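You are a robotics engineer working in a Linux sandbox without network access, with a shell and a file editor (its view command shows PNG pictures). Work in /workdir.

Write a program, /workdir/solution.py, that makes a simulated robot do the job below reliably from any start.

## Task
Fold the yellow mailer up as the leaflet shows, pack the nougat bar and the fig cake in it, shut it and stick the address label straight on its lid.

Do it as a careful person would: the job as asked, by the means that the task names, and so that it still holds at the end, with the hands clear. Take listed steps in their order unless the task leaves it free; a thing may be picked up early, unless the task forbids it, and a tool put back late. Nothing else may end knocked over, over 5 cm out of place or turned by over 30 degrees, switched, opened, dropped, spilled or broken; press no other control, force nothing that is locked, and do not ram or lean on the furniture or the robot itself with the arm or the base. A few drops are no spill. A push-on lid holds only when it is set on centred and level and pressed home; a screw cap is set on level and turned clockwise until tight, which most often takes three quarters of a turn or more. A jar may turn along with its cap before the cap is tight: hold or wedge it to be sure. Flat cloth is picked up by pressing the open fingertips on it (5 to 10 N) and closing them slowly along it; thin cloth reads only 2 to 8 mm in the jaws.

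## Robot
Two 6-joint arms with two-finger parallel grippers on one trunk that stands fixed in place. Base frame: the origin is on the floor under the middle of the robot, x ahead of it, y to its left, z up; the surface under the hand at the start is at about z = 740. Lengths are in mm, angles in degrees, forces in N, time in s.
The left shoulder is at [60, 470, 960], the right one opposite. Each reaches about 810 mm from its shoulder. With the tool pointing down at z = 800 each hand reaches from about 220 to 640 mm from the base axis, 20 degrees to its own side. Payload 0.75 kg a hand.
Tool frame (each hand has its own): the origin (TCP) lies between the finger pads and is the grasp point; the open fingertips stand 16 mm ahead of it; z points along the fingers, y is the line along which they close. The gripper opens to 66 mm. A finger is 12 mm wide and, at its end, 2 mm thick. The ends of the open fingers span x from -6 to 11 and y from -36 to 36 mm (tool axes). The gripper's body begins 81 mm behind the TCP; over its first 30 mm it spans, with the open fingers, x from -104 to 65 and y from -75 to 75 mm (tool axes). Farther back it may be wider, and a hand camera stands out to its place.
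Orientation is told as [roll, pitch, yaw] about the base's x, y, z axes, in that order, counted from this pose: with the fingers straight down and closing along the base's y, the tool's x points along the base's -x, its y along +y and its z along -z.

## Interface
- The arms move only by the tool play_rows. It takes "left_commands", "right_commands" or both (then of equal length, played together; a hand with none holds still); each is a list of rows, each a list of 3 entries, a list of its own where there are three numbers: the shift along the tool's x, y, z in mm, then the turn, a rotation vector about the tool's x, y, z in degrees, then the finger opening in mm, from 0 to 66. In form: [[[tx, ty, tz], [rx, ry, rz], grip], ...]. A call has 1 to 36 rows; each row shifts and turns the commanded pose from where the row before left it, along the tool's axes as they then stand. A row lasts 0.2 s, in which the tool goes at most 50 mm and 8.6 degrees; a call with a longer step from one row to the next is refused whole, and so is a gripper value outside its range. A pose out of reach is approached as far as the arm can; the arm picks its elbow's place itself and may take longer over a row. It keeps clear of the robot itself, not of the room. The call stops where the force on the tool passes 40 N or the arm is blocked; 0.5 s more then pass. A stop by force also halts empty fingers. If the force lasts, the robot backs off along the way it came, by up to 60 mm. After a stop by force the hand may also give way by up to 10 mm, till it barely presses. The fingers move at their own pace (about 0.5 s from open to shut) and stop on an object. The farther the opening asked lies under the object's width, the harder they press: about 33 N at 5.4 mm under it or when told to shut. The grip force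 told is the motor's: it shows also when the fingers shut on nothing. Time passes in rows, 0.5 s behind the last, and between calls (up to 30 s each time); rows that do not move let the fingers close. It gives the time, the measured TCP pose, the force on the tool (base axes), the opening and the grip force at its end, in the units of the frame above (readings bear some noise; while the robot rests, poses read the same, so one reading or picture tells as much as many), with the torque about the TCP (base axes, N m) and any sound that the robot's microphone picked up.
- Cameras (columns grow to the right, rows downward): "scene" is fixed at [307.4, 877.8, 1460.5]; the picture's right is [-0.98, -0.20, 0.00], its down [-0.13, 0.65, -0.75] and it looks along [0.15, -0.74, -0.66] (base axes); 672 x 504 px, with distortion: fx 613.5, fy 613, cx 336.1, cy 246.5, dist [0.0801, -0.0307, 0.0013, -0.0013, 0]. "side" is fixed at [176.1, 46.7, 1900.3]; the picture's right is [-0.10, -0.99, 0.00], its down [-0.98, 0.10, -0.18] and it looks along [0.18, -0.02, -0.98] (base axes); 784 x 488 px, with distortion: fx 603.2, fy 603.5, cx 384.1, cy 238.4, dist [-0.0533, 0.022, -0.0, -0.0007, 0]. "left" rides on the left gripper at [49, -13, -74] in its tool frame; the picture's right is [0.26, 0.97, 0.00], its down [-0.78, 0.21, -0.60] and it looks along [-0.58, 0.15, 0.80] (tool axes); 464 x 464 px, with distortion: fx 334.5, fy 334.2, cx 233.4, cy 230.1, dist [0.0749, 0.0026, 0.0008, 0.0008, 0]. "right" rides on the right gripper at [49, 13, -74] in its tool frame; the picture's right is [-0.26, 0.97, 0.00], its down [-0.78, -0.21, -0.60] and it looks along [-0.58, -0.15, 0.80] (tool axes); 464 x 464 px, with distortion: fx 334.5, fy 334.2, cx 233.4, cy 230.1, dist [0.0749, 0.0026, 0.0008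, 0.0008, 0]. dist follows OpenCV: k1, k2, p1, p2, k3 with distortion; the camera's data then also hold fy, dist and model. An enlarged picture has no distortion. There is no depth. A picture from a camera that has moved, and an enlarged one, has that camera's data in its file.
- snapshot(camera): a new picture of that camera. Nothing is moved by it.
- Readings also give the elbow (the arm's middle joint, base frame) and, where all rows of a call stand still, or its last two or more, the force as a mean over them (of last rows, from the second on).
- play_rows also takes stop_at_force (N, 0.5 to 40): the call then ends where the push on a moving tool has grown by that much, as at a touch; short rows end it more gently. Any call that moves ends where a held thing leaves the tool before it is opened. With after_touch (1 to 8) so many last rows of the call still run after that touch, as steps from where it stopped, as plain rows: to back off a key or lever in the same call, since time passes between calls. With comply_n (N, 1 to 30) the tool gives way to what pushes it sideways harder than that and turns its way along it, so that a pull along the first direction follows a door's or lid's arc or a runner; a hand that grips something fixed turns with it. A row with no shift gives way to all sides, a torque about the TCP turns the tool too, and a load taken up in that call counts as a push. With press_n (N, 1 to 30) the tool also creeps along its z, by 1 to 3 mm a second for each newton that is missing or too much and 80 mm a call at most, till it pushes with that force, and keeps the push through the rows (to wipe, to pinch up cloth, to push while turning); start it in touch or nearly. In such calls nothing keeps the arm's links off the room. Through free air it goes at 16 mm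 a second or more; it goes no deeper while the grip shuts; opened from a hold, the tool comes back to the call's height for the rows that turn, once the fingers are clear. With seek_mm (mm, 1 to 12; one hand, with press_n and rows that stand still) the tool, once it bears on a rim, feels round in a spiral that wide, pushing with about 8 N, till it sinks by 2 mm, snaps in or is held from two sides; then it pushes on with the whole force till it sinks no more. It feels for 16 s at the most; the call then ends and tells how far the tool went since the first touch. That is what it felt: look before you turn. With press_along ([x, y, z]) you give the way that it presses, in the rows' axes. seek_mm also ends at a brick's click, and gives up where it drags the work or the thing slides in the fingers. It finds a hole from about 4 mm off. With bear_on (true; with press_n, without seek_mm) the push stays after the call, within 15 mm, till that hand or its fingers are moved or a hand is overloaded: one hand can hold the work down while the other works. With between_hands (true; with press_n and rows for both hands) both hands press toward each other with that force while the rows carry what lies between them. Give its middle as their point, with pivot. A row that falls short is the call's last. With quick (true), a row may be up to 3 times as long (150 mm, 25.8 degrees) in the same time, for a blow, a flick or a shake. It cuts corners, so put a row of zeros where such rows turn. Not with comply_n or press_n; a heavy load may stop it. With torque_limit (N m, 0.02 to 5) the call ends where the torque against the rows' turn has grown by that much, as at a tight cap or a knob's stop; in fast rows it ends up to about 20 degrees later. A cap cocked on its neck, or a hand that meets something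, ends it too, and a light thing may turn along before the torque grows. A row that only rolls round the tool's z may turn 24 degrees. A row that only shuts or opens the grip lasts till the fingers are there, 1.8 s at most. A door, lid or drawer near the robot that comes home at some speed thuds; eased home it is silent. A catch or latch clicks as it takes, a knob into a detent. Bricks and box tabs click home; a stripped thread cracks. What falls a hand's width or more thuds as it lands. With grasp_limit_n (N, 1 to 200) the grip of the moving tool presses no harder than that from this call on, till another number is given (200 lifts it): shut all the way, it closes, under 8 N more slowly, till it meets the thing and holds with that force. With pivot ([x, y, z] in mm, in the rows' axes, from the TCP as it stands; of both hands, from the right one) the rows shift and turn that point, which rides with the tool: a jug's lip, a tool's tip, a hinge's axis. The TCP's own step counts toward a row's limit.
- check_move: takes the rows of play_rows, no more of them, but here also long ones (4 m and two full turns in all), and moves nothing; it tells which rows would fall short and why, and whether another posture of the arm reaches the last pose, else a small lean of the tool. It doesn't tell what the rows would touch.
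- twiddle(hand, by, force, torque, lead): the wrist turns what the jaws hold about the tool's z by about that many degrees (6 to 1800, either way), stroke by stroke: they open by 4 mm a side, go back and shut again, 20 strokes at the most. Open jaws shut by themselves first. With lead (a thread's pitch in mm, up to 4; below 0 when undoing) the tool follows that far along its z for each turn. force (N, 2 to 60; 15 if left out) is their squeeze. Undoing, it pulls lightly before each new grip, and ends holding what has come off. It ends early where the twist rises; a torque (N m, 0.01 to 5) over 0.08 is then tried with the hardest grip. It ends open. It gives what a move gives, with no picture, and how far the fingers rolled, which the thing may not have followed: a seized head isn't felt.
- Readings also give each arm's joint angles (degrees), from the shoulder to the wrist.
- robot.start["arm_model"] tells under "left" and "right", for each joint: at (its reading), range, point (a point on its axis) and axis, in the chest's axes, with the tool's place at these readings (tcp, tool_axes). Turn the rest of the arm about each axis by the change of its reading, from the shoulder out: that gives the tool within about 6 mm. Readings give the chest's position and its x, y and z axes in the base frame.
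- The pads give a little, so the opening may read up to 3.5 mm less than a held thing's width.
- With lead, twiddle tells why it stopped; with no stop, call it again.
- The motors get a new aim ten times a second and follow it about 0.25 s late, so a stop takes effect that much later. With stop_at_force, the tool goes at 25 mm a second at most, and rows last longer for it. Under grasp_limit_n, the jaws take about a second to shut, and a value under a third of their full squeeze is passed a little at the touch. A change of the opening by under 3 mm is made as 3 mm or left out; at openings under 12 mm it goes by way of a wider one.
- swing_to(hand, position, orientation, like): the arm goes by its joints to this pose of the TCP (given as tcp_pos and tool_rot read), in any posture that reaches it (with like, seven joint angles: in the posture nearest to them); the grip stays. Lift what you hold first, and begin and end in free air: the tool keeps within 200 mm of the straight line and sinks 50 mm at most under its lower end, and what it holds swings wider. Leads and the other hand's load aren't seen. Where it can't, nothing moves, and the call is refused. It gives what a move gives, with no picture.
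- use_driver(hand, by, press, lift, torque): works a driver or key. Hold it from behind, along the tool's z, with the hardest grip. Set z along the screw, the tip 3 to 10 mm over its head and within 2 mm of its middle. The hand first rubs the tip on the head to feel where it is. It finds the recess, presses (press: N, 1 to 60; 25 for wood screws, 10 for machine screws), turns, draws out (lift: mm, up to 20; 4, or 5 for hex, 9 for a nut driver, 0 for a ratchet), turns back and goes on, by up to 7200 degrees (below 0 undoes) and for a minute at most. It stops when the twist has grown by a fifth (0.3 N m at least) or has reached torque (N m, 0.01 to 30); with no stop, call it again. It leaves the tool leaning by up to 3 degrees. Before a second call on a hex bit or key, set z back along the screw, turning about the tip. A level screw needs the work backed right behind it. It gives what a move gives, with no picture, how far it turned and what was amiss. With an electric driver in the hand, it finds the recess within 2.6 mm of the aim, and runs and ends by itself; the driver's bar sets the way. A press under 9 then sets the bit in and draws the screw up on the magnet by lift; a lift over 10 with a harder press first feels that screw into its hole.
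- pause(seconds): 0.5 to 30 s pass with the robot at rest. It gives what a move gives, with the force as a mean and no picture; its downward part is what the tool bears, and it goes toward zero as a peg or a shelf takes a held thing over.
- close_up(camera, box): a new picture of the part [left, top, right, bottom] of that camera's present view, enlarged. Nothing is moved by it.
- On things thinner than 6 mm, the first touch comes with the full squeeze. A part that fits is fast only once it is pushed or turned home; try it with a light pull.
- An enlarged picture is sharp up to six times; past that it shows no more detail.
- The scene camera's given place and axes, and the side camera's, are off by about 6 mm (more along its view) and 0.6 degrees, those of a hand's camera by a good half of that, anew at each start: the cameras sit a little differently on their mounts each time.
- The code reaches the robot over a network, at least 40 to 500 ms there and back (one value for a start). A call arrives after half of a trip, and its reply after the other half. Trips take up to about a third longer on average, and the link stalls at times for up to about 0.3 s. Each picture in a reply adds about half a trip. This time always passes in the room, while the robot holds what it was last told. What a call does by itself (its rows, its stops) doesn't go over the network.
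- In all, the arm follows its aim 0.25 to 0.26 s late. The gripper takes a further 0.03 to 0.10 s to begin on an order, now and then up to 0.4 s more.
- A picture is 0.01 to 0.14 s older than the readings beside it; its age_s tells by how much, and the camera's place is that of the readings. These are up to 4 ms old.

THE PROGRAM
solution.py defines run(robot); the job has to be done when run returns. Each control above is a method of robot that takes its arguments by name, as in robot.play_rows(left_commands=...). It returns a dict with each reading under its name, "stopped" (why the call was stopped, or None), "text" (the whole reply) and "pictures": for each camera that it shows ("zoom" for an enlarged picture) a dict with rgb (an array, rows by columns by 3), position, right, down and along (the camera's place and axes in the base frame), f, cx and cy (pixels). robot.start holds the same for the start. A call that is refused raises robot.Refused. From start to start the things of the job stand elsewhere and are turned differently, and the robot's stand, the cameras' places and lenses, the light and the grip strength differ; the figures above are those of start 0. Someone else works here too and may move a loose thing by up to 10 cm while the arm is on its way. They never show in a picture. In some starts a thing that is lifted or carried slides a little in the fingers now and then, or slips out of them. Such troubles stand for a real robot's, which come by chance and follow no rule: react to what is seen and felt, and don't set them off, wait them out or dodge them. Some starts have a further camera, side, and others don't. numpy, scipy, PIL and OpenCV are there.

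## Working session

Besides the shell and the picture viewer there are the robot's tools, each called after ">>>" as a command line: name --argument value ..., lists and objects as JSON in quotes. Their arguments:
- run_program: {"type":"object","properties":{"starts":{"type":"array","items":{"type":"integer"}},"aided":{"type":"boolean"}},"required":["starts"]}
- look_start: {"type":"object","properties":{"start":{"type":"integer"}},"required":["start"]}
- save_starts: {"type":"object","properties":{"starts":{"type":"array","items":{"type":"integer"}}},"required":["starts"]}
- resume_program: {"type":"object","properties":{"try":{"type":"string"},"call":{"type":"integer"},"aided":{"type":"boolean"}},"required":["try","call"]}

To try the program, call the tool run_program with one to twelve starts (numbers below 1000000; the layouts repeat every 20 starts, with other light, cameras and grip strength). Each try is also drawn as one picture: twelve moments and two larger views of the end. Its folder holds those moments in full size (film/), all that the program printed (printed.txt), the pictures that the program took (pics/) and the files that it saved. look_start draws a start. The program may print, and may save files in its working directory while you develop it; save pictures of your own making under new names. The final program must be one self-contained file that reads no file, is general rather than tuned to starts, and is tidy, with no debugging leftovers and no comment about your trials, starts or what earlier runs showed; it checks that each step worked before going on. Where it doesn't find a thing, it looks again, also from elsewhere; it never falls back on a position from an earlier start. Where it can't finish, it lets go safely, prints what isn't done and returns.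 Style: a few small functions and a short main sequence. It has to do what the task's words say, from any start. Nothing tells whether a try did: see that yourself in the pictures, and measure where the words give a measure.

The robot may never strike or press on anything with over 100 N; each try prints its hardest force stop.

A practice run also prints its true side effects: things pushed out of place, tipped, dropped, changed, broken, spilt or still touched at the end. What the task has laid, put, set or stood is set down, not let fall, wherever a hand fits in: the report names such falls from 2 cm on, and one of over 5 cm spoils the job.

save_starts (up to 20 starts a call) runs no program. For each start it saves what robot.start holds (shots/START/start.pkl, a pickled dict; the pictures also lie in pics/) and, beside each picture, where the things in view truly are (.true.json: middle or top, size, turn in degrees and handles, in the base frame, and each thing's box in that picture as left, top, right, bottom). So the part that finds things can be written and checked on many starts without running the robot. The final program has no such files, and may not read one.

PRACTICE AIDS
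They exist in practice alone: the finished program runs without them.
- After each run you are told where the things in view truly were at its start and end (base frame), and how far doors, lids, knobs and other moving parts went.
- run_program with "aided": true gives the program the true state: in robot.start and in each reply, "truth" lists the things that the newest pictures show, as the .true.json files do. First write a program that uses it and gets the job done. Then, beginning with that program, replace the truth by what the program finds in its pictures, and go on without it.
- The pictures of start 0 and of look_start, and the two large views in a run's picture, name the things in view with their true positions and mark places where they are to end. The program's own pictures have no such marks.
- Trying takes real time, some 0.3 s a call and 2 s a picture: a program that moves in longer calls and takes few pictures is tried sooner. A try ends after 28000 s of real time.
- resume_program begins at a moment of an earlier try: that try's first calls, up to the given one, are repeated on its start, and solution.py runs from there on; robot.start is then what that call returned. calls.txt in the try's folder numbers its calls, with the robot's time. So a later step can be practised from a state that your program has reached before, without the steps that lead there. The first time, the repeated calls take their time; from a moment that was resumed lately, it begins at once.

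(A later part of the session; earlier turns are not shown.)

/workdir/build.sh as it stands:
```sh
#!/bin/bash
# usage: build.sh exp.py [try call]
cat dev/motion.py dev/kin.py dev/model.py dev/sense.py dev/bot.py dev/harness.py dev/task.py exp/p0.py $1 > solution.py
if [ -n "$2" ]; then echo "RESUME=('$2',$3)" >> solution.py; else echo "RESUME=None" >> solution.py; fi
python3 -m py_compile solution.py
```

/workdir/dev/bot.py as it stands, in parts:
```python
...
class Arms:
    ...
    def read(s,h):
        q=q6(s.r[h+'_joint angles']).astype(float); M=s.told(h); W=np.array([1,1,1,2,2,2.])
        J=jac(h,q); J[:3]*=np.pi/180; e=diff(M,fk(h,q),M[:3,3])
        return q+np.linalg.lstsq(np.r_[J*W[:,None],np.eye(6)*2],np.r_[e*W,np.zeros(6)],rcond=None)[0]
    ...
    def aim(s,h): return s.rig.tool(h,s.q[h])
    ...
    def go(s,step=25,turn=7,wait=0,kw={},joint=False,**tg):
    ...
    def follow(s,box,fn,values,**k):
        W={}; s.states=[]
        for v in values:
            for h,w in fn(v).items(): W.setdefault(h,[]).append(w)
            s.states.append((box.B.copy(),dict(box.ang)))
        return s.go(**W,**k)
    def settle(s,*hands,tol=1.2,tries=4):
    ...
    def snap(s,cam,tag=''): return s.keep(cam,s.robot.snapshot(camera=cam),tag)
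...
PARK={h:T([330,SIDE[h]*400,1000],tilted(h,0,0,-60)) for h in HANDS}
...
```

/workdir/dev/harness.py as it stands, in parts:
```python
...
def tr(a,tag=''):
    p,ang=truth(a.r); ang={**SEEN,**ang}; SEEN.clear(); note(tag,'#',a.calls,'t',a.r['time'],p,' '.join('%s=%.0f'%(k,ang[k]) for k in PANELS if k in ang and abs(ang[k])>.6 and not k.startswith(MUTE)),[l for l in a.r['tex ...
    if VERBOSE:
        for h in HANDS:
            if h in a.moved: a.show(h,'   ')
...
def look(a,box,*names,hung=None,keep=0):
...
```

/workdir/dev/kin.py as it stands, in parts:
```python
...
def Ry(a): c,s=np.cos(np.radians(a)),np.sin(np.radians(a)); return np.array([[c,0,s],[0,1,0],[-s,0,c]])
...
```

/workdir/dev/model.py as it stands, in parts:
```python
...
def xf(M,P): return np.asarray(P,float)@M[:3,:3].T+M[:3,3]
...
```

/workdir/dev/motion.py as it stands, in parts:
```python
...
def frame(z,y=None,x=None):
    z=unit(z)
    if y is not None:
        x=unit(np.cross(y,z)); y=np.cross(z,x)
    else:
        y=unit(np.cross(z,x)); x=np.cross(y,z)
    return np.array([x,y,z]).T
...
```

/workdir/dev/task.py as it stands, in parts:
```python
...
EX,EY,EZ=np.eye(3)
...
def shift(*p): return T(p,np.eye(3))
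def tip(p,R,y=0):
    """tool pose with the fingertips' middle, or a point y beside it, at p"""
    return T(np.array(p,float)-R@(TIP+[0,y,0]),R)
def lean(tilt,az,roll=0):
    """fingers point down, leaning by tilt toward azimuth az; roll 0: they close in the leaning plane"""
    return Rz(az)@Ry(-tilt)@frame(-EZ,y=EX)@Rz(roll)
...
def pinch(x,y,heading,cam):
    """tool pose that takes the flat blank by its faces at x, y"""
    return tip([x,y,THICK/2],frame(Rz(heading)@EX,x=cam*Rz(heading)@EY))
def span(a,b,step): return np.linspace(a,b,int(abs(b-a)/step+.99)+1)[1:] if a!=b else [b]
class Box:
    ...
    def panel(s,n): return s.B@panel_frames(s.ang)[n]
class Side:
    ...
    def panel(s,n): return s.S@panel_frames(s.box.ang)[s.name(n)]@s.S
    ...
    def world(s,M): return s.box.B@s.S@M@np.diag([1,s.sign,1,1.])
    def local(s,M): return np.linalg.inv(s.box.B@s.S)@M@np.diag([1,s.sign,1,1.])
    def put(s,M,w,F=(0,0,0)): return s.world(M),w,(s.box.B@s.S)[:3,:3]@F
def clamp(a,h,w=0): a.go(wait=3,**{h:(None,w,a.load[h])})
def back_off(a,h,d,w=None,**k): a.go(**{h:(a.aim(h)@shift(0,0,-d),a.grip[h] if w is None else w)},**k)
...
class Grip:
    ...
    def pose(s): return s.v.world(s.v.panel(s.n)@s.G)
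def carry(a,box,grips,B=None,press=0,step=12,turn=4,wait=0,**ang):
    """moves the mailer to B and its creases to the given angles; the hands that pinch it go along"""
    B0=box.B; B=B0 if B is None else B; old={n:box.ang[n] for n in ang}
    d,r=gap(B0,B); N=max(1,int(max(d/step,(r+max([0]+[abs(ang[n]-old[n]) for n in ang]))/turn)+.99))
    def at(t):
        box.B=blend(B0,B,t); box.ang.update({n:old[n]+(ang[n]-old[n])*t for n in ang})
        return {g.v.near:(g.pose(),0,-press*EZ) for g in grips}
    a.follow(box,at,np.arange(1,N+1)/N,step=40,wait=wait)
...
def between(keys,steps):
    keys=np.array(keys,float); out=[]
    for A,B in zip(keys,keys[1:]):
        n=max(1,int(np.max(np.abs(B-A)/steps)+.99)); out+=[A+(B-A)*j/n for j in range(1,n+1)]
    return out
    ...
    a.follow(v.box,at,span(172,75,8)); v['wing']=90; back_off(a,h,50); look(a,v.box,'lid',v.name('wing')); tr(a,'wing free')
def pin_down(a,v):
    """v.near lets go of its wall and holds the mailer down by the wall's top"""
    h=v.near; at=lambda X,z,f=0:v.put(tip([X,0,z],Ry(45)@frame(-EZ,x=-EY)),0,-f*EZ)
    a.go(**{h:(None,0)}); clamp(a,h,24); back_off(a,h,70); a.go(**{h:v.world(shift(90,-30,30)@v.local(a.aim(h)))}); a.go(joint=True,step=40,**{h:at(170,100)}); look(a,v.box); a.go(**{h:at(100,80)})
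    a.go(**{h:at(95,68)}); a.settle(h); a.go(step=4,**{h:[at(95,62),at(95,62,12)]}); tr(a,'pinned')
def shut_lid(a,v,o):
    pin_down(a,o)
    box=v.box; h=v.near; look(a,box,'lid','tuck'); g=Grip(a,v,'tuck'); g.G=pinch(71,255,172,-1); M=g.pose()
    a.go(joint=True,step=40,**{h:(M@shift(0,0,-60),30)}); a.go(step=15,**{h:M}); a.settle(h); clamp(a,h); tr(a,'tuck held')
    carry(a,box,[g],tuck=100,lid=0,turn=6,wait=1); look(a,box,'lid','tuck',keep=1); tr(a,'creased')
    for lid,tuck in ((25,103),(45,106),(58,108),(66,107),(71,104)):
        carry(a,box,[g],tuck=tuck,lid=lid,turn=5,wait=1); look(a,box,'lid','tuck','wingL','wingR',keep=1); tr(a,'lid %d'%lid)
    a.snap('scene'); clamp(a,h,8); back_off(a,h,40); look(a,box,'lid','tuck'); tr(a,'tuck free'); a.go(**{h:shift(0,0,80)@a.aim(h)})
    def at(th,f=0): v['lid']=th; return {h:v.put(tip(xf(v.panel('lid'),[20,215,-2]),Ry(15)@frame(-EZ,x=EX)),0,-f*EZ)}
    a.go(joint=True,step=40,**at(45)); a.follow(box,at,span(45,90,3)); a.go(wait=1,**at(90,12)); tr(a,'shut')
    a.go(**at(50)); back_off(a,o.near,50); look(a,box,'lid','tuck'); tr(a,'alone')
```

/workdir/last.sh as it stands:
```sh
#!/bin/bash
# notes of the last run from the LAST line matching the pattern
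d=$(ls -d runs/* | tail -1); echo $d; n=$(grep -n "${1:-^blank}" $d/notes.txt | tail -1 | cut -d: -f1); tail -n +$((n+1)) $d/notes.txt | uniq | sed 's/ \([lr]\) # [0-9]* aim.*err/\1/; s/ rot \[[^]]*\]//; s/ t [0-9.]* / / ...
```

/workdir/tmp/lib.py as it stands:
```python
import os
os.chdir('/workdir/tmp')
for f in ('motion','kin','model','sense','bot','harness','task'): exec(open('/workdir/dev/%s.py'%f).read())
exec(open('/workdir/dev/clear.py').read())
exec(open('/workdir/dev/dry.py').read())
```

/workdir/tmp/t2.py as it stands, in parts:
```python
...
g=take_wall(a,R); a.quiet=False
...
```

```bash
cd /workdir && cat dev/sense.py exp/p0.py exp/e20.py; cat tmp/t2.py dev/dry.py; sed -n 1,80p dev/clear.py
```

```text
from scipy.optimize import least_squares
def find_blank(cams,px=5.):
    """coarse pose of the flat blank from the fixed cameras"""
    X,Y=np.meshgrid(np.arange(-150,950,px),np.arange(-550,650,px),indexing='ij')
    P=np.stack([X,Y,0*X+TABLE+THICK],-1); vote=np.zeros(X.shape,np.float32)
    for c in cams:
        uv=c.project(P); C=sample(cv2.GaussianBlur(c.rgb,(0,0),1),uv).astype(np.float32)
        seen=(uv>0).all(-1)&(uv[...,0]<c.w)&(uv[...,1]<c.h)
        vote+=seen*((yellowness(C)>.24)*1.-((C[...,1]>C[...,0]*1.25)&(C[...,1]>35)))
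    best=(-1e9,); k=int(310/px)
    for yaw in range(0,360,3):
        t=np.zeros((2*k+1,2*k+1),np.float32)
        for v in PANELS.values():
            q=np.array(v[3])@Rz(yaw)[:2,:2].T/px+k
            cv2.fillPoly(t,[np.round(q[:,::-1]*16).astype(np.int32)],1,shift=4)
        m=cv2.matchTemplate(vote,t,cv2.TM_CCORR); i,j=np.unravel_index(m.argmax(),m.shape)
        if m[i,j]>best[0]: best=(m[i,j],X[i+k,j+k],Y[i+k,j+k],yaw)
    return np.array(best[1:],float),best[0]*px*px
def sag(h,q):
    M,P,A=chain(h,q); pts=[(P[1]+P[2])/2,(P[2]+P[3])/2,P[3]+M[:3,2]*85]
    return np.array([sum(np.cross(p-P[j],[0,0,-.0085])@A[j] for p in pts[k:]) for j,k in enumerate((0,0,1,2,2,2))])
ARM_SD=np.r_[1.5,1.5,1.5,4,2,3, 0,.08,.08,.2,.3,0, 6,6,6,.5,.5,.5, 3,3,3,.35,.35,.35]
def diff(A,B,c):
    E=A@np.linalg.inv(B); return np.r_[xf(E,c)-c,logR(E[:3,:3])]
def pose6(x): return T(x[:3],rv(x[3:6]))
class Rig:
    """where the hands and cameras truly are, given their readings"""
    def __init__(s,start,blank):
        s.arm={h:np.zeros(24) for h in HANDS}; s.blank=blank
        s.fixed={n:Cam(p).told for n,p in start['pictures'].items() if n not in HANDS}; s.told=dict(s.fixed)
        s.views=[]; s.fixed_views=[]
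    def tool(s,h,q,x=None,g=None):
        x=s.arm[h] if x is None else x
        g=sag(h,q) if g is None else g
        return nudge(fk(h,q+x[:6]+x[6:12]*g),x[12:18],np.array([350,0,800.]))
    def joints(s,h,M,near=None):
        N=M
        for _ in range(4):
            q=ik(h,N,near)
            if q is None: return None
            near=q; N=N@np.linalg.inv(s.tool(h,q))@M
        return ik(h,N,near)
    def camera(s,h,q,mount,x=None,g=None):
        x=s.arm[h] if x is None else x
        return s.tool(h,q,x,g)@nudge(mount,x[18:24])
    def solve(s):
        def res(y):
            B=box_pose(*y[:3]); o=[y[3:27],y[27:51]]; x={'left':y[3:27]*ARM_SD,'right':y[27:51]*ARM_SD}
            for h,q,g,mount,rel,c,W in s.views:
                o.append(W@diff(np.linalg.inv(B)@s.camera(h,q,mount,x[h],g),rel,c))
            for n,rel in s.fixed_views:
                o.append(diff(B@rel,s.told[n],s.told[n][:3,3])/[8,8,10,.6,.6,.6])
            return np.concatenate(o)
        y=np.r_[s.blank,s.arm['left']/(ARM_SD+1e-9),s.arm['right']/(ARM_SD+1e-9)]
        r=least_squares(res,y,loss='soft_l1',f_scale=2,max_nfev=12); y=r.x
        s.blank=y[:3]; s.arm={'left':y[3:27]*ARM_SD,'right':y[27:51]*ARM_SD}
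        for n,rel in s.fixed_views: s.fixed[n]=box_pose(*y[:3])@rel
        return r
    def add_fixed(s,n,pic):
        c=Cam(pic); B=box_pose(*s.blank); k=c.f[0]/600
        pose,i=fit_camera(c,B,s.fixed[n],reaches=(12*k,8*k,5,3,3),sig=(20,1.5),pivot=B[:3,3])
        s.fixed_views.append((n,np.linalg.inv(B)@pose)); return i
    def add_view(s,h,q,M,pic):
        c=Cam(pic); mount=np.linalg.inv(M)@c.told; B=box_pose(*s.blank); Bi=np.linalg.inv(B)
        pose,i=fit_camera(c,B,s.camera(h,q,mount),pivot=M[:3,3],reaches=(30,20,10,5,3),sig=(20,5))
        if i['n']>40 and i['n']>.8*i['all']:
            A=np.kron(np.eye(2),Bi[:3,:3]); cov=A@i['cov']@A.T+np.diag([.5,.5,.5,.1,.1,.1])**2
            s.views.append((h,q,sag(h,q),mount,Bi@pose,xf(Bi,M[:3,3]),np.linalg.cholesky(np.linalg.inv(cov)).T))
        return i
def prefix0(robot):
    rig,a=calibrate(robot); B=box_pose(*rig.blank); a.snap('side')
    Rl=lean(20,0,180); Rr=lean(20,180,0)
    two=lambda B,z:dict(left=(B@tip([-85,0,z],Rl),0),right=(B@tip([85,0,z],Rr),0))
    a.go(joint=True,step=40,**two(B,50))
    a.go(**two(B,10)); a.settle('left','right')
    a.go(step=6,**two(B,-2))
    B=box_pose(438,33,-90); a.go(step=4,turn=1,**two(B,-2)); tr(a,'slow')
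    a.go(**two(B,50)); a.go(joint=True,step=40,**PARK); a.snap('side'); tr(a,'dragged')
    box=Box(trueB(a)); a.strict=True
    return a,box,Side(box,-1),Side(box,1)
def main(robot):
    a,box,L,R=prefix0(robot); flat=box_pose(390,30,-90)
    g=raise_front(a,L); crease_front(a,box,g,flat)
    gb=raise_back(a,R,g,flat); a.snap('scene'); a.snap('side'); tr(a,'walls')
    fold_ear(a,L,gb,'fear'); fold_ear(a,L,gb,'bear'); a.snap('right'); tr(a,'ears')
    fold_side(a,L,gb); a.snap('scene'); a.snap('right'); tr(a,'side')
    look(a,box); v=L; h=v.near; Rr=frame(-EZ,x=-EX)@Rz(0)
    Rr=frame(-EZ,x=EY)
    a.go(**{h:v.put(tip([92,-15,75],Rr),0)}); a.go(**{h:v.put(tip([92,-15,68],Rr),0)}); a.settle(h)
    for f in (5,12,20,26):
        a.go(step=4,wait=1,**{h:v.put(tip([92,-15,62],Rr),0,-f*EZ)}); tr(a,'press %d'%f); note([l for l in a.r['text'].split('\n') if not l.startswith(('left','right','chest','time'))])
    a.go(**{h:v.put(tip([92,-15,100],Rr),0)}); a.snap('right'); tr(a,'end')
    g=take_wall(a,L); let_go(a,'right',30,70); look(a,box,'front','back'); g.renew(a); tr(a,'swapped')
    carry(a,box,[g],box_pose(385,100,-90),press=3); carry(a,box,[g],press=12,wait=1); tr(a,'shifted')
    fold_ear(a,R,g,'fear',165); fold_ear(a,R,g,'bear',165); a.snap('scene'); look(a,box,'front','back','fearR','bearR'); tr(a,'right ears')
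    fold_side(a,R,g); look(a,box); press_top(a,R); a.snap('scene'); tr(a,'right side')
    global MUTE; MUTE=('outer','top','inner','bear','fear')
    a.go(joint=True,step=40,right=(PARK['right'],30)); carry(a,box,[g],box_pose(395,40,-90),press=3); carry(a,box,[g],press=12,wait=1); tr(a,'centre')
    fold_wing(a,R,g); look(a,box); g=take_wall(a,R); let_go(a,'left',30,70); carry(a,box,[g],press=12,wait=1)
    fold_wing(a,L,g); shut_lid(a,L,R); a.snap('scene'); tr(a,'ready')
exec(open('/workdir/tmp/lib.py').read())
box=Box(box_pose(395,40,-90)); a=Dry(box); L=Side(box,-1); R=Side(box,1)
box.ang.update(front=90,back=90,outerL=90,topL=92,innerL=88,bearL=90,fearL=90,outerR=90,topR=92,innerR=88,bearR=90,fearR=90,wingL=90,wingR=90); a.quiet=True
g=take_wall(a,R); a.quiet=False
try: shut_lid(a,L,R)
except Fail as e: print(e)
class IdealRig:
    def tool(s,h,q): return fk(h,q)
    def joints(s,h,M,near=None): return ik(h,M,near)
class Dry(Arms):
    """kinematic dry run: prints the least gaps of each call"""
    def __init__(s,box):
        s.rig=IdealRig(); s.box=box; s.calls=0; s.q={h:ik(h,PARK[h]) for h in HANDS}; s.grip={h:66 for h in HANDS}; s.load={h:np.zeros(3) for h in HANDS}
        s.states=None; s.ims=[]; s.r={'left_gripper_force':30,'right_gripper_force':30,'text':''}; s.eye=(-.5,.6,.7); s.near=6; s.quiet=False; s.dry=True
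    def read(s,h): return s.q[h]
    def settle(s,*a,**k): pass
    def show(s,*a): pass
    def snap(s,*a): pass
    def zoom(s,*a,**k): pass
    def run(s,Q,wait=0,**k):
        s.calls+=1; n=len(next(iter(Q.values()))); G={}; pl=99; fd=99; hg=(99,''); zm={h:99 for h in Q}; qs={h:np.array([r[0] for r in Q[h]]) for h in Q}
        for i in range(n):
            for h in Q: s.q[h],s.grip[h],s.load[h]=Q[h][i]
            if s.quiet: continue
            B,ang=(s.box.B,s.box.ang) if s.states is None else s.states[s.rowsof[i]]
            if s.states is not None and i+1<n and s.rowsof[i+1]==s.rowsof[i]: continue
            M={h:fk(h,s.q[h]) for h in HANDS}
            for h in HANDS:
                w=s.grip[h]
                for g in card_gaps(h,M[h],w,B,ang,s.near):
                    if h not in Q and 'finger' in g: continue
                    a,b=g.split(':'); a=h[0].upper()+':'+a; G[a]=min(G.get(a,99),int(b))
                if h in Q: pl=min(pl,plate_gap(h,M[h],w)); zm[h]=min(zm[h],xf(M[h],hand_pts(h,w)[0])[:,2].min()-TABLE)
            W=np.r_[xf(M['right'],hand_pts('right',s.grip['right'])[0]),arm_pts('right',M['right'])-[0,0,40]]
            fd=min(fd,np.hypot(np.maximum(W[:,1]+200,0),np.maximum(W[:,2]-817,0)).min())
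            hg=min(hg,hands_gap(M['left'],s.grip['left'],M['right'],s.grip['right']))
        s.states=None
        if s.quiet: return True
        o=['#%d n%d'%(s.calls,n)]
        for h in Q:
            q=qs[h]; bad=(q<QLO+3).any() or (q>QHI-3).any() or (abs(q[:,4])<13).any()
            o.append('%s%s%s z%.0f'%(h[0].upper(),'!!' if bad else '',str(q[-1].round().astype(int)).replace('  ',' '),zm[h])+(' j5min %.0f j2max %.0f'%(abs(q[:,4]).min(),q[:,1].max()) if bad else ''))
        if 'right' in Q and fd<45: o.append('FEEDER %.0f'%fd)
        if pl<40: o.append('PLATE %.0f'%pl)
        if hg[0]<30: o.append('HANDS %.0f %s'%hg)
        print(' '.join(o),' '.join('%s:%d'%kv for kv in G.items()))
        return True
    def pic(s,eye=None,**k): s.ims.append(render(s.box.B,s.box.ang,{h:(fk(h,s.q[h]),s.grip[h]) for h in HANDS},eye or s.eye,**{'size':340,**k}))
def tr(a,tag=''):
    if not a.quiet: print('   --',tag)
def look(a,box,*k,**kw): pass
def note(*a): pass
from scipy.spatial import ConvexHull, cKDTree
def _box(x,y,z): return np.array([[a,b,c] for a in x for b in y for c in z],float)
def parts(h,w):
    P={}
    for s in (1,-1):
        f=[(x,s*(w/2+y),z) for z,xs,t in ((15,(-3,8),2),(-38,(-24,21),24),(-55,(-28,29),26)) for x in xs for y in (0,t)]
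        P['finger%+d'%s]=np.array(f,float)
        P['root%+d'%s]=_box((-21,21),(s*(w/2+3),s*(w/2+28)),(-55,-78))
    P['rail']=_box((-28,22),(-76,76),(-77,-100))
    P['motor']=_box((-40,14),(-25,25),(-87,-137))
    P['cam']=_box((22,64),(-13*SIDE[h]-10,-13*SIDE[h]+10),(-73,-95))
    P['dummy']=np.array([(x,y,z) for x,z in ((-40,-117),(-62,-116),(-105,-97),(-115,-120),(-72,-139),(-40,-135)) for y in (-22,22)],float)
    P['wrist']=_box((-30,30),(-30,30),(-137,-230))
    return P
_C={}
def _surf(V,d):
    H=ConvexHull(V); o=[]
    for s in H.simplices:
        a,b,c=V[s]; n=int(max(np.linalg.norm(a-b),np.linalg.norm(a-c),np.linalg.norm(b-c))/d)+1
        o+=[a+(b-a)*i/n+(c-a)*j/n for i in range(n+1) for j in range(n+1-i)]
    o=np.array(o); return o[np.unique(np.round(o/d*1.6),axis=0,return_index=True)[1]]
def hand_pts(h,w):
    k=(h,round(w))
    if k not in _C:
        P=parts(h,round(w)); S={n:np.r_[V,_surf(V,3 if 'fing' in n else 6)] for n,V in P.items()}
        _C[k]=np.concatenate(list(S.values())),np.concatenate([[n]*len(v) for n,v in S.items()])
    return _C[k]
def arm_pts(h,M):
    q=ik(h,M)
    if q is None: return np.zeros((0,3))
    _,P,_=chain(h,q); return np.linspace(P[3],P[2],16)
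def poly_dist(P,poly):
    A=np.array(poly,float); Bv=np.roll(A,-1,0); D=Bv-A
    t=np.clip(((P[:,None]-A)*D).sum(-1)/((D*D).sum(-1)+1e-9),0,1); d=np.linalg.norm(P[:,None]-A-t[...,None]*D,axis=-1).min(1)
    cr=((A[:,1]>P[:,None,1])!=(Bv[:,1]>P[:,None,1]))&(P[:,None,0]<A[:,0]+(P[:,None,1]-A[:,1])*D[:,0]/(D[:,1]+1e-12))
    return np.where(cr.sum(1)%2,-d,d)
def card_gaps(h,M,w,B,ang,near=8):
    P,N=hand_pts(h,w); W=xf(M,P); out=[]
    for n,F in panel_frames(ang).items():
        L=xf(np.linalg.inv(B@F),W); dz=np.abs(L[:,2]-THICK/2)-THICK/2; k=np.nonzero(dz<near)[0]
        if not len(k): continue
        e=poly_dist(L[k,:2],PANELS[n][3]); d=np.where(e>0,np.hypot(e,np.maximum(dz[k],0)),dz[k])
        i=d.argmin()
        if d[i]<near: out.append('%s/%s:%.0f'%(n,N[k[i]],d[i]))
    return out
def plate_gap(h,M,w):
    W=xf(M,hand_pts(h,w)[0]); return np.hypot(np.maximum(W[:,0]-172,0),np.maximum(W[:,2]-845,0)).min()
def hands_gap(Ml,wl,Mr,wr):
    A,na=hand_pts('left',wl); Bp,nb=hand_pts('right',wr); A=xf(Ml,A); Bp=xf(Mr,Bp)
    d,j=cKDTree(Bp).query(A,distance_upper_bound=80); i=d.argmin()
    best=(d[i],na[i]+'/'+nb[j[i]]) if np.isfinite(d[i]) else (80,'')
    fa,fb=arm_pts('left',Ml),arm_pts('right',Mr)
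    for X,Y,r in ((fa,Bp,35),(fb,A,35),(fa,fb,70)):
        if len(X) and len(Y):
            e=cKDTree(Y).query(X)[0].min()-r
            if e<best[0]: best=(e,'forearm')
    return best
def report(B,ang,tag='',near=8,**hands):
    s=[str(tag)]
    for h,(M,w) in hands.items():
        q=ik(h,M); bad=q is None or (q<QLO+4).any() or (q>QHI-4).any() or abs(q[4])<15
        W=xf(M,hand_pts(h,w)[0])
        s.append('%s%s %s pl%.0f zmin%.0f %s'%(h[0].upper(),'!!' if bad else '',None if q is None else q.round().astype(int),min(99,plate_gap(h,M,w)),W[:,2].min()-TABLE,' '.join(card_gaps(h,M,w,B,ang,near))))
    if len(hands)==2: s.append('hands %.0f %s'%hands_gap(*hands['left'],*hands['right']))
    print(' | '.join(s))
def render(B,ang,hands={},eye=(-.3,.6,.75),size=420,span=420,mid=None,extra=[]):
    z=-unit(eye); x=unit(np.cross(z,[0,0,1]) if abs(z[2])<.999 else [0,-1,0]); y=np.cross(z,x); Rv=np.array([x,y,z])
    mid=xf(B,[0,20,60]) if mid is None else np.array(mid); k=size/span
    im=np.full((size,size,3),(120,130,70),np.uint8); Z=np.full((size,size),1e9); gx,gy=np.meshgrid(np.arange(size),np.arange(size))
    def face(V,col,edge=False):
        U=(V-mid)@Rv.T; U[:,:2]=U[:,:2]*k+size/2; n=np.cross(V[1]-V[0],V[-1]-V[0]); 
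        if len(V)>3: n=sum(np.cross(V[i]-V[0],V[i+1]-V[0]) for i in range(1,len(V)-1))
        n=n/(np.linalg.norm(n)+1e-9); nv=Rv@n
        if abs(nv[2])<.02: return
        m=np.zeros((size,size),np.uint8); pts=np.round(U[:,:2]).astype(np.int32); cv2.fillPoly(m,[pts],1)
        if edge: cv2.polylines(m,[pts],True,2)
        d=U[0,2]-((gx-U[0,0])*nv[0]+(gy-U[0,1])*nv[1])/k/nv[2]; s=(m>0)&(d<Z+(m==2)*.5); Z[s]=d[s]
        im[s]=np.array(col)*(.5+.5*abs(n@unit([.3,.5,.8]))); im[s&(m==2)]=(0,60,90)
    for n,F in panel_frames(ang).items():
        P=np.array(PANELS[n][3]); face(xf(B@F,np.c_[P,np.full(len(P),THICK/2)]),(40,210,250),True)
```

```bash
cd /workdir && ls -la --time-style=full-iso runs | tail -30 | cut -c30-; ./last.sh '^wing free' | tail -40; ls runs/049_start11; tail -5 runs/049_start11/calls.txt | cut -c1-200
```

```text
6 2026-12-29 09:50:04.966467479 +0000 020_start11
6 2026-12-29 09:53:51.018475741 +0000 021_start11
6 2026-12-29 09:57:03.866482789 +0000 022_start11
6 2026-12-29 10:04:49.734499816 +0000 023_start11
6 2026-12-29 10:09:09.414509307 +0000 024_start11
6 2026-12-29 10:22:22.334538288 +0000 025_start11
6 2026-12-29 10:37:09.430570710 +0000 026_start11
6 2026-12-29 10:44:06.678585961 +0000 027_start11
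6 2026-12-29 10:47:38.842593715 +0000 028_start11
6 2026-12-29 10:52:55.522605289 +0000 029_start11
6 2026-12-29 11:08:19.990639078 +0000 030_start11
6 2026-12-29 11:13:19.894650039 +0000 031_start11
6 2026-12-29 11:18:15.038660826 +0000 032_start11
6 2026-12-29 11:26:33.190679033 +0000 033_start11
6 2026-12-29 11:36:30.542700866 +0000 034_start11
6 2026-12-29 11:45:49.326721289 +0000 035_start11
6 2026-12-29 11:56:28.950744667 +0000 036_start11
6 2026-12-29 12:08:07.658770204 +0000 037_start11
6 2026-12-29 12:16:03.714787604 +0000 038_start11
6 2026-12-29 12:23:24.606803718 +0000 039_start11
6 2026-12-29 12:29:01.802816042 +0000 040_start11
6 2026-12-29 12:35:54.750831135 +0000 041_start11
6 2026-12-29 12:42:27.382845486 +0000 042_start11
6 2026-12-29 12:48:08.474857952 +0000 043_start11
6 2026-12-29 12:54:54.202872781 +0000 044_start11
6 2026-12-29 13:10:04.174906040 +0000 045_start11
6 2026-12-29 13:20:22.694928646 +0000 046_start11
6 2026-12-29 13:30:36.854951093 +0000 047_start11
6 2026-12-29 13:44:21.130981220 +0000 048_start11
6 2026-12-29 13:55:04.007004717 +0000 049_start11
runs/049_start11
 l [-0.8 -2.6 1.1] F [ 9. -3.2 -6. ] w 41.1 0.1
pinned # 295 ([395, 39, 741], -91, 0) front=90 back=90 wingR=96 wingL=102  | r [1.5 0.9 0.4] F [-3.8 -1.8 17. ] w 0.0 22.9
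tuck held # 302 ([395, 39, 741], -91, 0) front=90 back=90 wingR=96 wingL=102  | l [-0.8 0.6 0.7] F [ 9.3 -4.5 -0.8] w 1.7 31.4
creased # 304 ([398, 38, 742], -92, 0) front=90 back=89 lid=3 tuck=94 wingR=96 wingL=102  | l [-1.8 -0.4 -0.5] F [ 1. 0.4 -0.4] w 2.0 32.0
lid 25 # 306 ([398, 38, 743], -93, 1) back=90 lid=28 tuck=95 wingR=96 wingL=102  | l [-3.5 -0.5 -2.5] F [ 7.7 -0.1 -3.1] w 2.0 32.0
lid 45 # 308 ([399, 39, 744], -93, 2) front=90 lid=49 tuck=96 wingR=96 wingL=102  | l [-2.5 -0.7 -3.4] F [0.3 1.8 4.1] w 2.4 31.7
lid 58 # 310 ([399, 39, 745], -93, 2) front=90 lid=62 tuck=96 wingR=96 wingL=102  | l [-3. -0.6 -5. ] F [ 1.9 -0.8 1.1] w 2.4 32.4
lid 66 # 312 ([398, 40, 745], -92, 2) front=91 lid=66 tuck=96 wingR=96 wingL=102  | l [-1.4 -0. 0.5] F [2.9 0. 4.1] w 3.1 31.6
lid 71 # 314 ([398, 38, 742], -92, 0) front=91 lid=66 tuck=96 wingR=96 wingL=102  | l [1.7 0.7 4.8] F [2.7 5.4 8.8] w 3.7 31.8
let go 317 stopped in row 2 (left hand): th
tuck free # 319 ([494, 79, 792], -91, 61) front=91 lid=36 tuck=59 wingR=96 wingL=102  | l [-1. -0.7 3.8] F [ 2.7 -2.7 -6.4] w 7.5 0.8
shut # 323 ([611, 0, 873], -88, 107) front=91 back=91 lid=37 tuck=36 wingR=96 wingL=155  | l [16.6 7.1 25.5] F [-7.2 18.1 33.6] w 2.0 31.4
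alone # 326 ([620, -8, 911], -90, 106) front=91 back=91 lid=37 tuck=36 wingR=96 wingL=141  | r [-1.5 1.1 1.6] F [ 7.3 6. -5.2] w 0.0 23.8
ready # 327 ([620, -7, 911], -90, 106) front=91 back=91 lid=37 tuck=36 wingR=96 wingL=141  | r [-1.5 1.1 1.6] F [ 7.3 6. -5.2] w 0.0 23.8
calls.txt
film
film.png
notes.txt
pics
printed.txt
solution.py
tape.pkl
323 586.1 s play_rows
324 587.5 s play_rows
325 588.6 s play_rows
326 588.7 s snapshot
327 588.9 s snapshot
```

```bash
cd /workdir && python3 - <<'P'
s=open('dev/task.py').read()
i=s.index('def pin_down')
s=s[:i]+'''def pin_down(a,v):
    """v.near lets go of its wall and holds the mailer down by the wall's top"""
    h=v.near; at=lambda X,z,f=0:v.put(tip([X,0,z+3],Ry(45)@frame(-EZ,x=EX)),60,-f*EZ)
    a.go(**{h:(None,0)}); clamp(a,h,24); back_off(a,h,70); a.go(joint=True,step=40,**{h:at(130,110)}); look(a,v.box); a.go(**{h:at(96,80)})
    a.go(**{h:at(93,68)}); a.settle(h); a.go(step=4,**{h:[at(93,62),at(93,62,18)]}); tr(a,'pinned')
def crease_tuck(a,v):
    box=v.box; h=v.near; look(a,box,'lid','tuck'); g=Grip(a,v,'tuck'); g.G=pinch(71,255,172,-1); M=g.pose()
    a.go(joint=True,step=40,**{h:(M@shift(0,0,-60),30)}); a.go(step=15,**{h:M}); a.settle(h); clamp(a,h); tr(a,'tuck held')
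    carry(a,box,[g],tuck=104,lid=0,turn=6,wait=1); look(a,box,'lid','tuck',keep=1); tr(a,'creased')
    carry(a,box,[g],tuck=62,lid=0,turn=6); clamp(a,h,16); back_off(a,h,50); look(a,box,'lid','tuck'); tr(a,'tuck free')
def shut_lid(a,v):
    box=v.box; h=v.near; a.go(**{h:shift(0,0,60)@a.aim(h)}); R=lean(35,115,0)
    def at(k):
        v['lid'],v['tuck'],off,f=k
        return {h:v.put(tip(xf(v.panel('tuck'),[-25,232.5+30,-1.5-off]),R),0,-f*v.panel('lid')[:3,1])}
    def move(*keys):
        a.follow(box,at,between(keys,[4,6,10,3]),wait=1); a.settle(h); look(a,box,'lid','tuck',keep=1); tr(a,'lid %d %d'%keys[-1][:2]); return keys[-1]
    k=(v['lid'],v['tuck'],30,0); a.go(joint=True,step=40,**at(k))
    k=move(k,(*k[:2],0,0),(20,80,0,5)); k=move(k,(40,105,0,9)); k=move(k,(55,115,0,10)); k=move(k,(64,115,0,10)); k=move(k,(72,108,0,8)); a.snap(v.far)
    k=move(k,(72,100,0,0),(70,98,20,0)); a.go(**{h:shift(0,0,60)@a.aim(h)})
    def at(th,f=0): v['lid']=th; return {h:v.put(tip(xf(v.panel('lid'),[0,215,-2]),R),0,-f*EZ)}
    a.go(**at(55)); a.follow(box,at,span(55,90,3)); a.go(wait=1,**at(90,12)); look(a,box,'lid','tuck',keep=1); tr(a,'shut')
    a.go(**at(60)); back_off(a,v.far,50); look(a,box,'lid','tuck','wingL','wingR'); tr(a,'alone'); a.go(joint=True,step=40,**PARK)
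'''
open('dev/task.py','w').write(s)
s=open('exp/e20.py').read()
s=s.replace("shut_lid(a,L,R); a.snap('scene'); tr(a,'ready')","pin_down(a,R); crease_tuck(a,L); shut_lid(a,L); a.snap('scene'); look(a,box,'lid','tuck'); tr(a,'ready')")
open('exp/e21.py','w').write(s)
s=open('tmp/t2.py').read()
s=s.replace("try: shut_lid(a,L,R)","try: pin_down(a,R); crease_tuck(a,L); shut_lid(a,L)")
open('tmp/t2.py','w').write(s)
P
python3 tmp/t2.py
```

```text
#4 n1 R[ 55  45  78  -6  54 -122] z17 R:outerR/finger+1:-1 R:topR/finger-1:-1 R:innerR/finger-1:-1 R:fearR/finger+1:-1
#5 n1 R[ 55  45  78  -6  54 -122] z17 
#6 n3 R[ 56  37  77  -6  63 -122] z40 
#7 n15 R[ 35  25 106  66  40 -105] z75 R:wingR/finger-1:-1
#8 n2 R[ 38  32 102  69  36 -107] z79 FEEDER 45 R:wingR/finger-1:3
#9 n1 R[ 39  34 101  71  36 -109] z67 FEEDER 38 R:topR/finger+1:5 R:wingR/finger-1:1
#10 n5 R[ 39  35 101  72  35 -110] z61 FEEDER 34 R:outerR/finger+1:0 R:topR/finger+1:-1 R:innerR/finger-1:3 R:wingR/finger-1:3 R:innerR/finger+1:3 R:bearR/finger-1:5 R:fearR/finger+1:5
   -- pinned
#11 n24 L[ 13 41 107 105 90 32] z54 
#12 n4 L[ 20 41 102 111 85 34] z56 
#13 n1 L[ 20 41 102 111 85 34] z62 L:tuck/finger+1:-1
   -- tuck held
#14 n18 L[ 20 40 100 98 81 -65] z60 L:tuck/finger+1:-1 L:lid/finger+1:3 L:wingL/finger+1:-1
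   -- creased
#15 n7 L[ 20 41 100 103 85 -25] z95 L:lid/finger+1:4 L:tuck/finger+1:-1 L:wingL/finger+1:-1
#16 n1 L[ 20 41 100 103 85 -25] z97 L:wingL/finger+1:0
#17 n2 L[ 13 41 103 97 89 -26] z93 
   -- tuck free
#18 n3 L[ 13 32 103 97 88 -18] z99 
#19 n21 L[ 56 28 75 -23 49 132] z99 L:wingL/finger-1:1 L:tuck/root-1:-1 L:tuck/finger-1:-1 L:wingL/finger+1:6 L:tuck/finger+1:-1
#20 n8 L[ 62 25 89 -32 41 147] z99 L:tuck/finger+1:-1
   -- lid 20 80
#21 n5 L[ 65 27 95 -39 36 157] z99 L:tuck/finger+1:0 L:tuck/finger-1:-1
   -- lid 40 105
#22 n4 L[ 66 29 97 -43 33 163] z95 L:tuck/finger-1:-1 L:lid/finger-1:4
   -- lid 55 115
#23 n3 L[ 66 31 98 -46 31 167] z79 L:lid/finger-1:0 L:tuck/finger-1:-1
   -- lid 64 115
#24 n2 L[ 67 33 99 -49 30 171] z64 L:lid/finger-1:0 L:tuck/finger-1:-1 L:front/finger+1:4
   -- lid 72 108
#25 n5 L!![ 70 30 101 -50 32 174] z64 j5min 30 j2max 32 PLATE 29 L:front/finger+1:3 L:lid/finger-1:1 L:tuck/finger-1:-1
   -- lid 70 98
#26 n3 L[ 70 23 99 -41 38 163] z93 PLATE 40 
#27 n3 L[ 61 25 100 -40 32 156] z99 L:lid/finger-1:-1 L:tuck/finger+1:-1 L:lid/finger+1:-1
#28 n12 L!![ 64 31 104 -52 27 172] z62 j5min 27 j2max 31 L:lid/finger+1:-1 L:tuck/finger+1:1
#29 n2 L!![ 64 31 104 -52 27 172] z62 j5min 27 j2max 31 L:lid/finger+1:0
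   -- shut
#30 n3 L[ 62 26 100 -41 31 158] z78 L:lid/finger-1:-1 L:tuck/finger+1:-1 L:lid/finger+1:-1
#31 n3 R[ 35  27 106  68  39 -108] z73 FEEDER 34 
   -- alone
#32 n37 L[ 15 -14 117  0  77 -103] z99 R[ 15 -14 117  0  77 -103] z99 
```

```bash
cd /workdir && python3 - <<'P'
s=open('dev/task.py').read()
s=s.replace("tip([X,0,z+3],Ry(45)@frame(-EZ,x=EX)),60,-f*EZ)","tip([X,0,z],Ry(45)@frame(-EZ,x=-EY)),0,-f*EZ)")
s=s.replace("a.go(joint=True,step=40,**{h:at(130,110)}); look(a,v.box); a.go(**{h:at(96,80)})\n    a.go(**{h:at(93,68)}); a.settle(h); a.go(step=4,**{h:[at(93,62),at(93,62,18)]})","a.go(**{h:v.world(shift(90,-30,30)@v.local(a.aim(h)))}); a.go(joint=True,step=40,**{h:at(170,100)}); look(a,v.box); a.go(**{h:at(100,80)})\n    a.go(**{h:at(95,68)}); a.settle(h); a.go(step=4,**{h:[at(95,62),at(95,62,18)]})")
s=s.replace("a.go(**{h:shift(0,0,60)@a.aim(h)}); R=lean(35,115,0)","a.go(**{h:shift(0,0,60)@a.aim(h)})")
s=s.replace("v['lid'],v['tuck'],off,f=k\n","v['lid'],v['tuck'],off,f=k; R=lean(np.interp(k[0]+k[1],[100,175],[15,38]),95,180)\n")
s=s.replace("[-25,232.5+30,-1.5-off]","[-35,232.5+30,-1.5-off]")
s=s.replace("[0,215,-2]),R),0,-f*EZ)","[0,215,-2]),lean(15,95,180)),0,-f*EZ)")
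s=s.replace("k=(v['lid'],v['tuck'],30,0); a.go(joint=True,step=40,**at(k))","k=(v['lid'],v['tuck'],30,0); M=at(k)[h][0]; a.go(joint=True,step=40,**{h:[(shift(0,0,30)@M,0),M]})")
s=s.replace("a.go(**{h:shift(0,0,60)@a.aim(h)})\n    def at(k)","a.go(**{h:shift(0,0,110)@a.aim(h)})\n    def at(k)")
open('dev/task.py','w').write(s)
P
python3 tmp/t2.py | tail -32; ./build.sh exp/e21.py 049_start11 285
```

```text
#4 n1 R[ 55  45  78  -6  54 -122] z17 R:outerR/finger+1:-1 R:topR/finger-1:-1 R:innerR/finger-1:-1 R:fearR/finger+1:-1
#5 n1 R[ 55  45  78  -6  54 -122] z17 
#6 n3 R[ 56  37  77  -6  63 -122] z40 
#7 n4 R[ 52  19 102  -6  56 -125] z94 
#8 n26 R[ 29 25 112 69 41 -24] z90 FEEDER 34 
#9 n3 R[ 37 32 102 70 37 -18] z78 FEEDER 21 
#10 n1 R[ 38 34 101 72 36 -20] z66 FEEDER 20 R:outerR/finger-1:6 R:topR/finger-1:5
#11 n5 R[ 38 35 101 73 36 -21] z60 FEEDER 16 R:outerR/finger-1:1 R:topR/finger-1:-1 R:innerR/finger-1:4 R:innerR/finger+1:2
   -- pinned
#12 n24 L[ 13 41 107 105 90 32] z54 
#13 n4 L[ 20 41 102 111 85 34] z56 
#14 n1 L[ 20 41 102 111 85 34] z62 L:tuck/finger+1:-1
   -- tuck held
#15 n18 L[ 20 40 100 98 81 -65] z60 L:tuck/finger+1:-1 L:lid/finger+1:3 L:wingL/finger+1:-1
   -- creased
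#16 n7 L[ 20 41 100 103 85 -25] z95 L:lid/finger+1:4 L:tuck/finger+1:-1 L:wingL/finger+1:-1
#17 n1 L[ 20 41 100 103 85 -25] z97 L:wingL/finger+1:0
#18 n2 L[ 13 41 103 97 89 -26] z93 
   -- tuck free
#19 n5 L[ 13 26 102 97 87 -11] z99 
out of reach left [ 439.    3. 1002.]
```

```bash
cd /workdir && python3 - <<'P'
s=open('dev/task.py').read()
s=s.replace("R=lean(np.interp(k[0]+k[1],[100,175],[15,38]),95,180)","R=lean(np.interp(k[0]+k[1],[100,175],[30,38]),np.interp(k[0]+k[1],[80,160],[125,95]),180)")
s=s.replace("[(shift(0,0,30)@M,0),M]","[(M@shift(0,0,-40),0),M]")
open('dev/task.py','w').write(s)
P
python3 tmp/t2.py | tail -22; ./build.sh exp/e21.py 049_start11 285
```

```text
#20 n26 L[ 54 31 68 -12 53 -66] z99 L:tuck/finger+1:1 L:tuck/finger-1:4
#21 n8 L[ 61 28 82 -23 46 -44] z99 L:tuck/finger-1:-1
   -- lid 20 80
#22 n5 L[ 68 33 84 -39 49 -10] z99 L:tuck/finger-1:0 L:tuck/finger+1:0
   -- lid 40 105
#23 n4 L[ 70 37 85 -45 51  3] z95 L:tuck/finger+1:-1
   -- lid 55 115
#24 n3 L[ 71 38 86 -48 50  6] z79 L:tuck/finger+1:-1
   -- lid 64 115
#25 n2 L[ 72 40 86 -49 49  9] z64 PLATE 38 L:tuck/finger+1:-1 L:front/finger-1:4
   -- lid 72 108
#26 n5 L[ 74 38 88 -47 50  9] z64 PLATE 20 L:front/finger-1:4 L:tuck/finger+1:-1
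   -- lid 70 98
#27 n3 L[ 74 32 86 -43 56  2] z93 PLATE 32 
#28 n4 L[ 59 35 76 -14 61 -31] z99 L:lid/finger+1:-1 L:tuck/finger-1:-1 L:lid/finger-1:0
#29 n12 L[ 61 38 82 -16 52 -26] z63 L:lid/finger-1:0 L:tuck/finger-1:6
#30 n2 L[ 61 38 82 -16 52 -26] z63 L:lid/finger-1:1
   -- shut
#31 n3 L[ 59 35 77 -14 60 -30] z79 L:lid/finger+1:-1 L:tuck/finger-1:-1 L:lid/finger-1:0
#32 n3 R[ 34 28 107 68 39 -19] z72 FEEDER 16 
   -- alone
#33 n18 L[ 15 -14 117  0  77 -103] z99 R[ 15 -14 117  0  77 -103] z99 FEEDER 44 
```

>>> resume_program --try "049_start11" --call 285 --aided true

```text
start 11: the program ran to its end; ended at 624 s after 75 calls; force stops 0; side effects: none; picture: runs/050_start11/film.png
truly, at the start (base frame, mm): yellow mailer middle [333.0, -6.0, 741.0], turned -96.0 degrees; nougat bar middle [501.0, 412.0, 748.0], turned 69.0 degrees; yellow mailer inside top [337.0, -7.0, 743.0], turned -96.0 degrees; fig cake middle [291.0, 330.0, 749.0], turned 147.0 degrees; address label middle [477.0, -396.0, 816.0], turned -68.0 degrees; yellow mailer left inner wall middle [353.0, 186.0, 741.0], turned to 0.0 degrees (shut 90.0, open 0.0); yellow mailer left wall top middle [349.0, 154.0, 741.0], turned to 0.0 degrees (shut 90.0, open 0.0); yellow mailer left outer wall middle [346.0, 121.0, 741.0], turned to -0.0 degrees (shut 90.0, open 0.0); yellow mailer left back ear middle [432.0, 105.0, 741.0], turned to 0.0 degrees (shut 90.0, open 0.0); yellow mailer right outer wall middle [319.0, -134.0, 741.0], turned to -0.0 degrees (shut 90.0, open 0.0); yellow mailer right wall top middle [316.0, -166.0, 741.0], turned to 0.0 degrees (shut 90.0, open 0.0); yellow mailer right back ear middle [407.0, -136.0, 741.0], turned to 0.0 degrees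 (shut 90.0, open 0.0); yellow mailer left front ear middle [258.0, 123.0, 741.0], turned to -0.0 degrees (shut 90.0, open 0.0); yellow mailer right inner wall middle [313.0, -198.0, 741.0], turned to 0.0 degrees (shut 90.0, open 0.0); yellow mailer right front ear middle [233.0, -118.0, 741.0], turned to -0.0 degrees (shut 90.0, open 0.0); yellow mailer back wall middle [421.0, -16.0, 741.0], turned to -0.0 degrees (shut 90.0, open 0.0)
truly, at the end (base frame, mm): yellow mailer middle [414.0, 22.0, 742.0], turned -105.0 degrees; nougat bar middle [501.0, 412.0, 748.0], turned 69.0 degrees; yellow mailer inside top [418.0, 21.0, 743.0], turned -105.0 degrees; fig cake middle [291.0, 330.0, 749.0], turned 147.0 degrees; address label middle [477.0, -396.0, 816.0], turned -68.0 degrees; label feeder middle [530.0, -375.0, 777.0], turned -68.0 degrees; yellow mailer left lid wing middle [459.0, 95.0, 851.0], turned to 101.7 degrees (shut 90.0, open 0.0); yellow mailer left wall top middle [440.0, 114.0, 800.0], turned to 92.5 degrees (shut 90.0, open 0.0); yellow mailer right lid wing middle [415.0, -66.0, 851.0], turned to 96.0 degrees (shut 90.0, open 0.0); yellow mailer left outer wall middle [441.0, 117.0, 771.0], turned to 89.5 degrees (shut 90.0, open 0.0); yellow mailer left inner wall middle [439.0, 110.0, 771.0], turned to 86.8 degrees (shut 90.0, open 0.0); yellow mailer right wall top middle [389.0, -70.0, 800.0], turned to 95.0 degrees (shut 90.0, open 0.0); yellow mailer tuck flap middle [419.0, 21.0, 920.0], turned to 54.8 degrees (shut 90.0, open 0.0); yellow mailer left back ear middle [472.0, 105.0, 770.0], turned to 89.5 degrees (shut 90.0, open 0.0); yellow mailer right outer wall middle [388.0, -73.0, 771.0], turned to 89.6 degrees (shut 90.0, open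 0.0); yellow mailer right inner wall middle [390.0, -67.0, 771.0], turned to 85.4 degrees (shut 90.0, open 0.0)
truly, parts that move: yellow mailer left inner wall turns from 90 (shut) to 0 (open) degrees: 0 at the start, 0 to 86.8 on the way, 86.8 at the end; yellow mailer left wall top turns from 90 (shut) to 0 (open) degrees: 0 at the start, 0 to 92.5 on the way, 92.5 at the end; yellow mailer left outer wall turns from 90 (shut) to 0 (open) degrees: -0 at the start, -0 to 89.5 on the way, 89.5 at the end; yellow mailer left back ear turns from 90 (shut) to 0 (open) degrees: 0 at the start, 0 to 89.5 on the way, 89.5 at the end; yellow mailer right outer wall turns from 90 (shut) to 0 (open) degrees: -0 at the start, -0 to 89.9 on the way, 89.6 at the end; yellow mailer right wall top turns from 90 (shut) to 0 (open) degrees: 0 at the start, 0 to 95 on the way, 95 at the end; yellow mailer right back ear turns from 90 (shut) to 0 (open) degrees: 0 at the start, 0 to 0 on the way, 0 at the end; yellow mailer left front ear turns from 90 (shut) to 0 (open) degrees: -0 at the start, -0 to -0 on the way, -0 at the end
```

```bash
cd /workdir && ./last.sh '^wing free'
```

```text
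runs/050_start11
 l [-0.8 -2.6 1.1] F [ 9. -3.2 -6. ] w 41.1 0.1
pinned # 298 ([395, 38, 741], -91, 0) front=90 back=90 wingR=96 wingL=102  | r [2. 1. 0.5] F [-7.2 -3.8 21. ] w 0.0 23.1
tuck held # 305 ([395, 38, 742], -91, 0) front=90 back=90 wingR=96 wingL=102  | l [ 1.3 0.3 -0.1] F [ 2.8 -1.3 -1.9] w 2.0 32.3
creased # 307 ([398, 38, 742], -93, 0) front=90 back=88 lid=7 tuck=93 wingR=96 wingL=104  | l [-1.7 -0.7 1.2] F [ 2.6 -1. 0.1] w 2.4 31.6
tuck free # 311 ([398, 38, 741], -92, 0) front=90 back=90 lid=2 tuck=48 wingR=96 wingL=102  | l [-1.2 -1.6 1.1] F [ 9. -3.5 -7.8] w 16.0 0.0
lid 20 80 # 319 ([398, 38, 742], -92, 0) front=90 back=91 lid=18 tuck=77 wingR=96 wingL=102  | l [ 1.2 -0.3 1.7] F [-2.9 8. 5.7] w 0.0 24.9
lid 40 105 # 325 ([398, 38, 741], -92, 0) front=90 back=90 lid=40 tuck=106 wingR=96 wingL=102  | l [0.6 0.2 1.3] F [-6.5 11.1 4.2] w 0.0 24.9
lid 55 115 # 331 ([398, 38, 741], -92, 0) front=90 back=89 lid=19 tuck=61 wingR=96 wingL=102  | l [ 0. 1.2 -2.7] F [0.4 0.3 3. ] w 0.0 24.4
lid 64 115 # 335 ([398, 38, 741], -92, 0) front=90 back=89 lid=19 tuck=61 wingR=96 wingL=102  | l [-0.5 -0.5 -0.6] F [ 3.7 -8.2 -4.5] w 0.0 25.0
lid 72 108 # 341 ([398, 38, 741], -92, 0) front=90 back=89 lid=19 tuck=61 wingR=96 wingL=102  | l [ 0.2 -0.7 2.9] F [ 2.4 -7.3 -5.3] w 0.0 25.1
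lid 70 98 # 348 ([398, 38, 741], -92, 0) front=90 back=90 lid=19 tuck=61 wingR=96 wingL=102  | l [1.1 1.8 0.5] F [ 2.6 -10.9 -4.8] w 0.0 25.2
shut # 353 ([398, 38, 741], -92, 0) front=90 back=89 lid=22 tuck=107 wingR=96 wingL=102  | l [ -6.3 2.3 -11.5] F [-1.6 -3.2 9.7] w 0.0 25.0
alone # 356 ([402, 18, 742], -99, 0) front=90 lid=16 tuck=55 wingR=96 wingL=102  | r [ 0.6 -1.7 0.8] F [ 8. 6. -4.8] w 0.0 23.0
ready # 360 ([414, 22, 742], -105, 0) tuck=55 wingR=96 wingL=102  | l [-0.3 0.3 3. ] F [ 8.4 -2.7 0.1] w 0.0 25.0 | r [-2.7 -2.6 2.2] F [8.3 2.8 1.2] w 0.0 22.6
```

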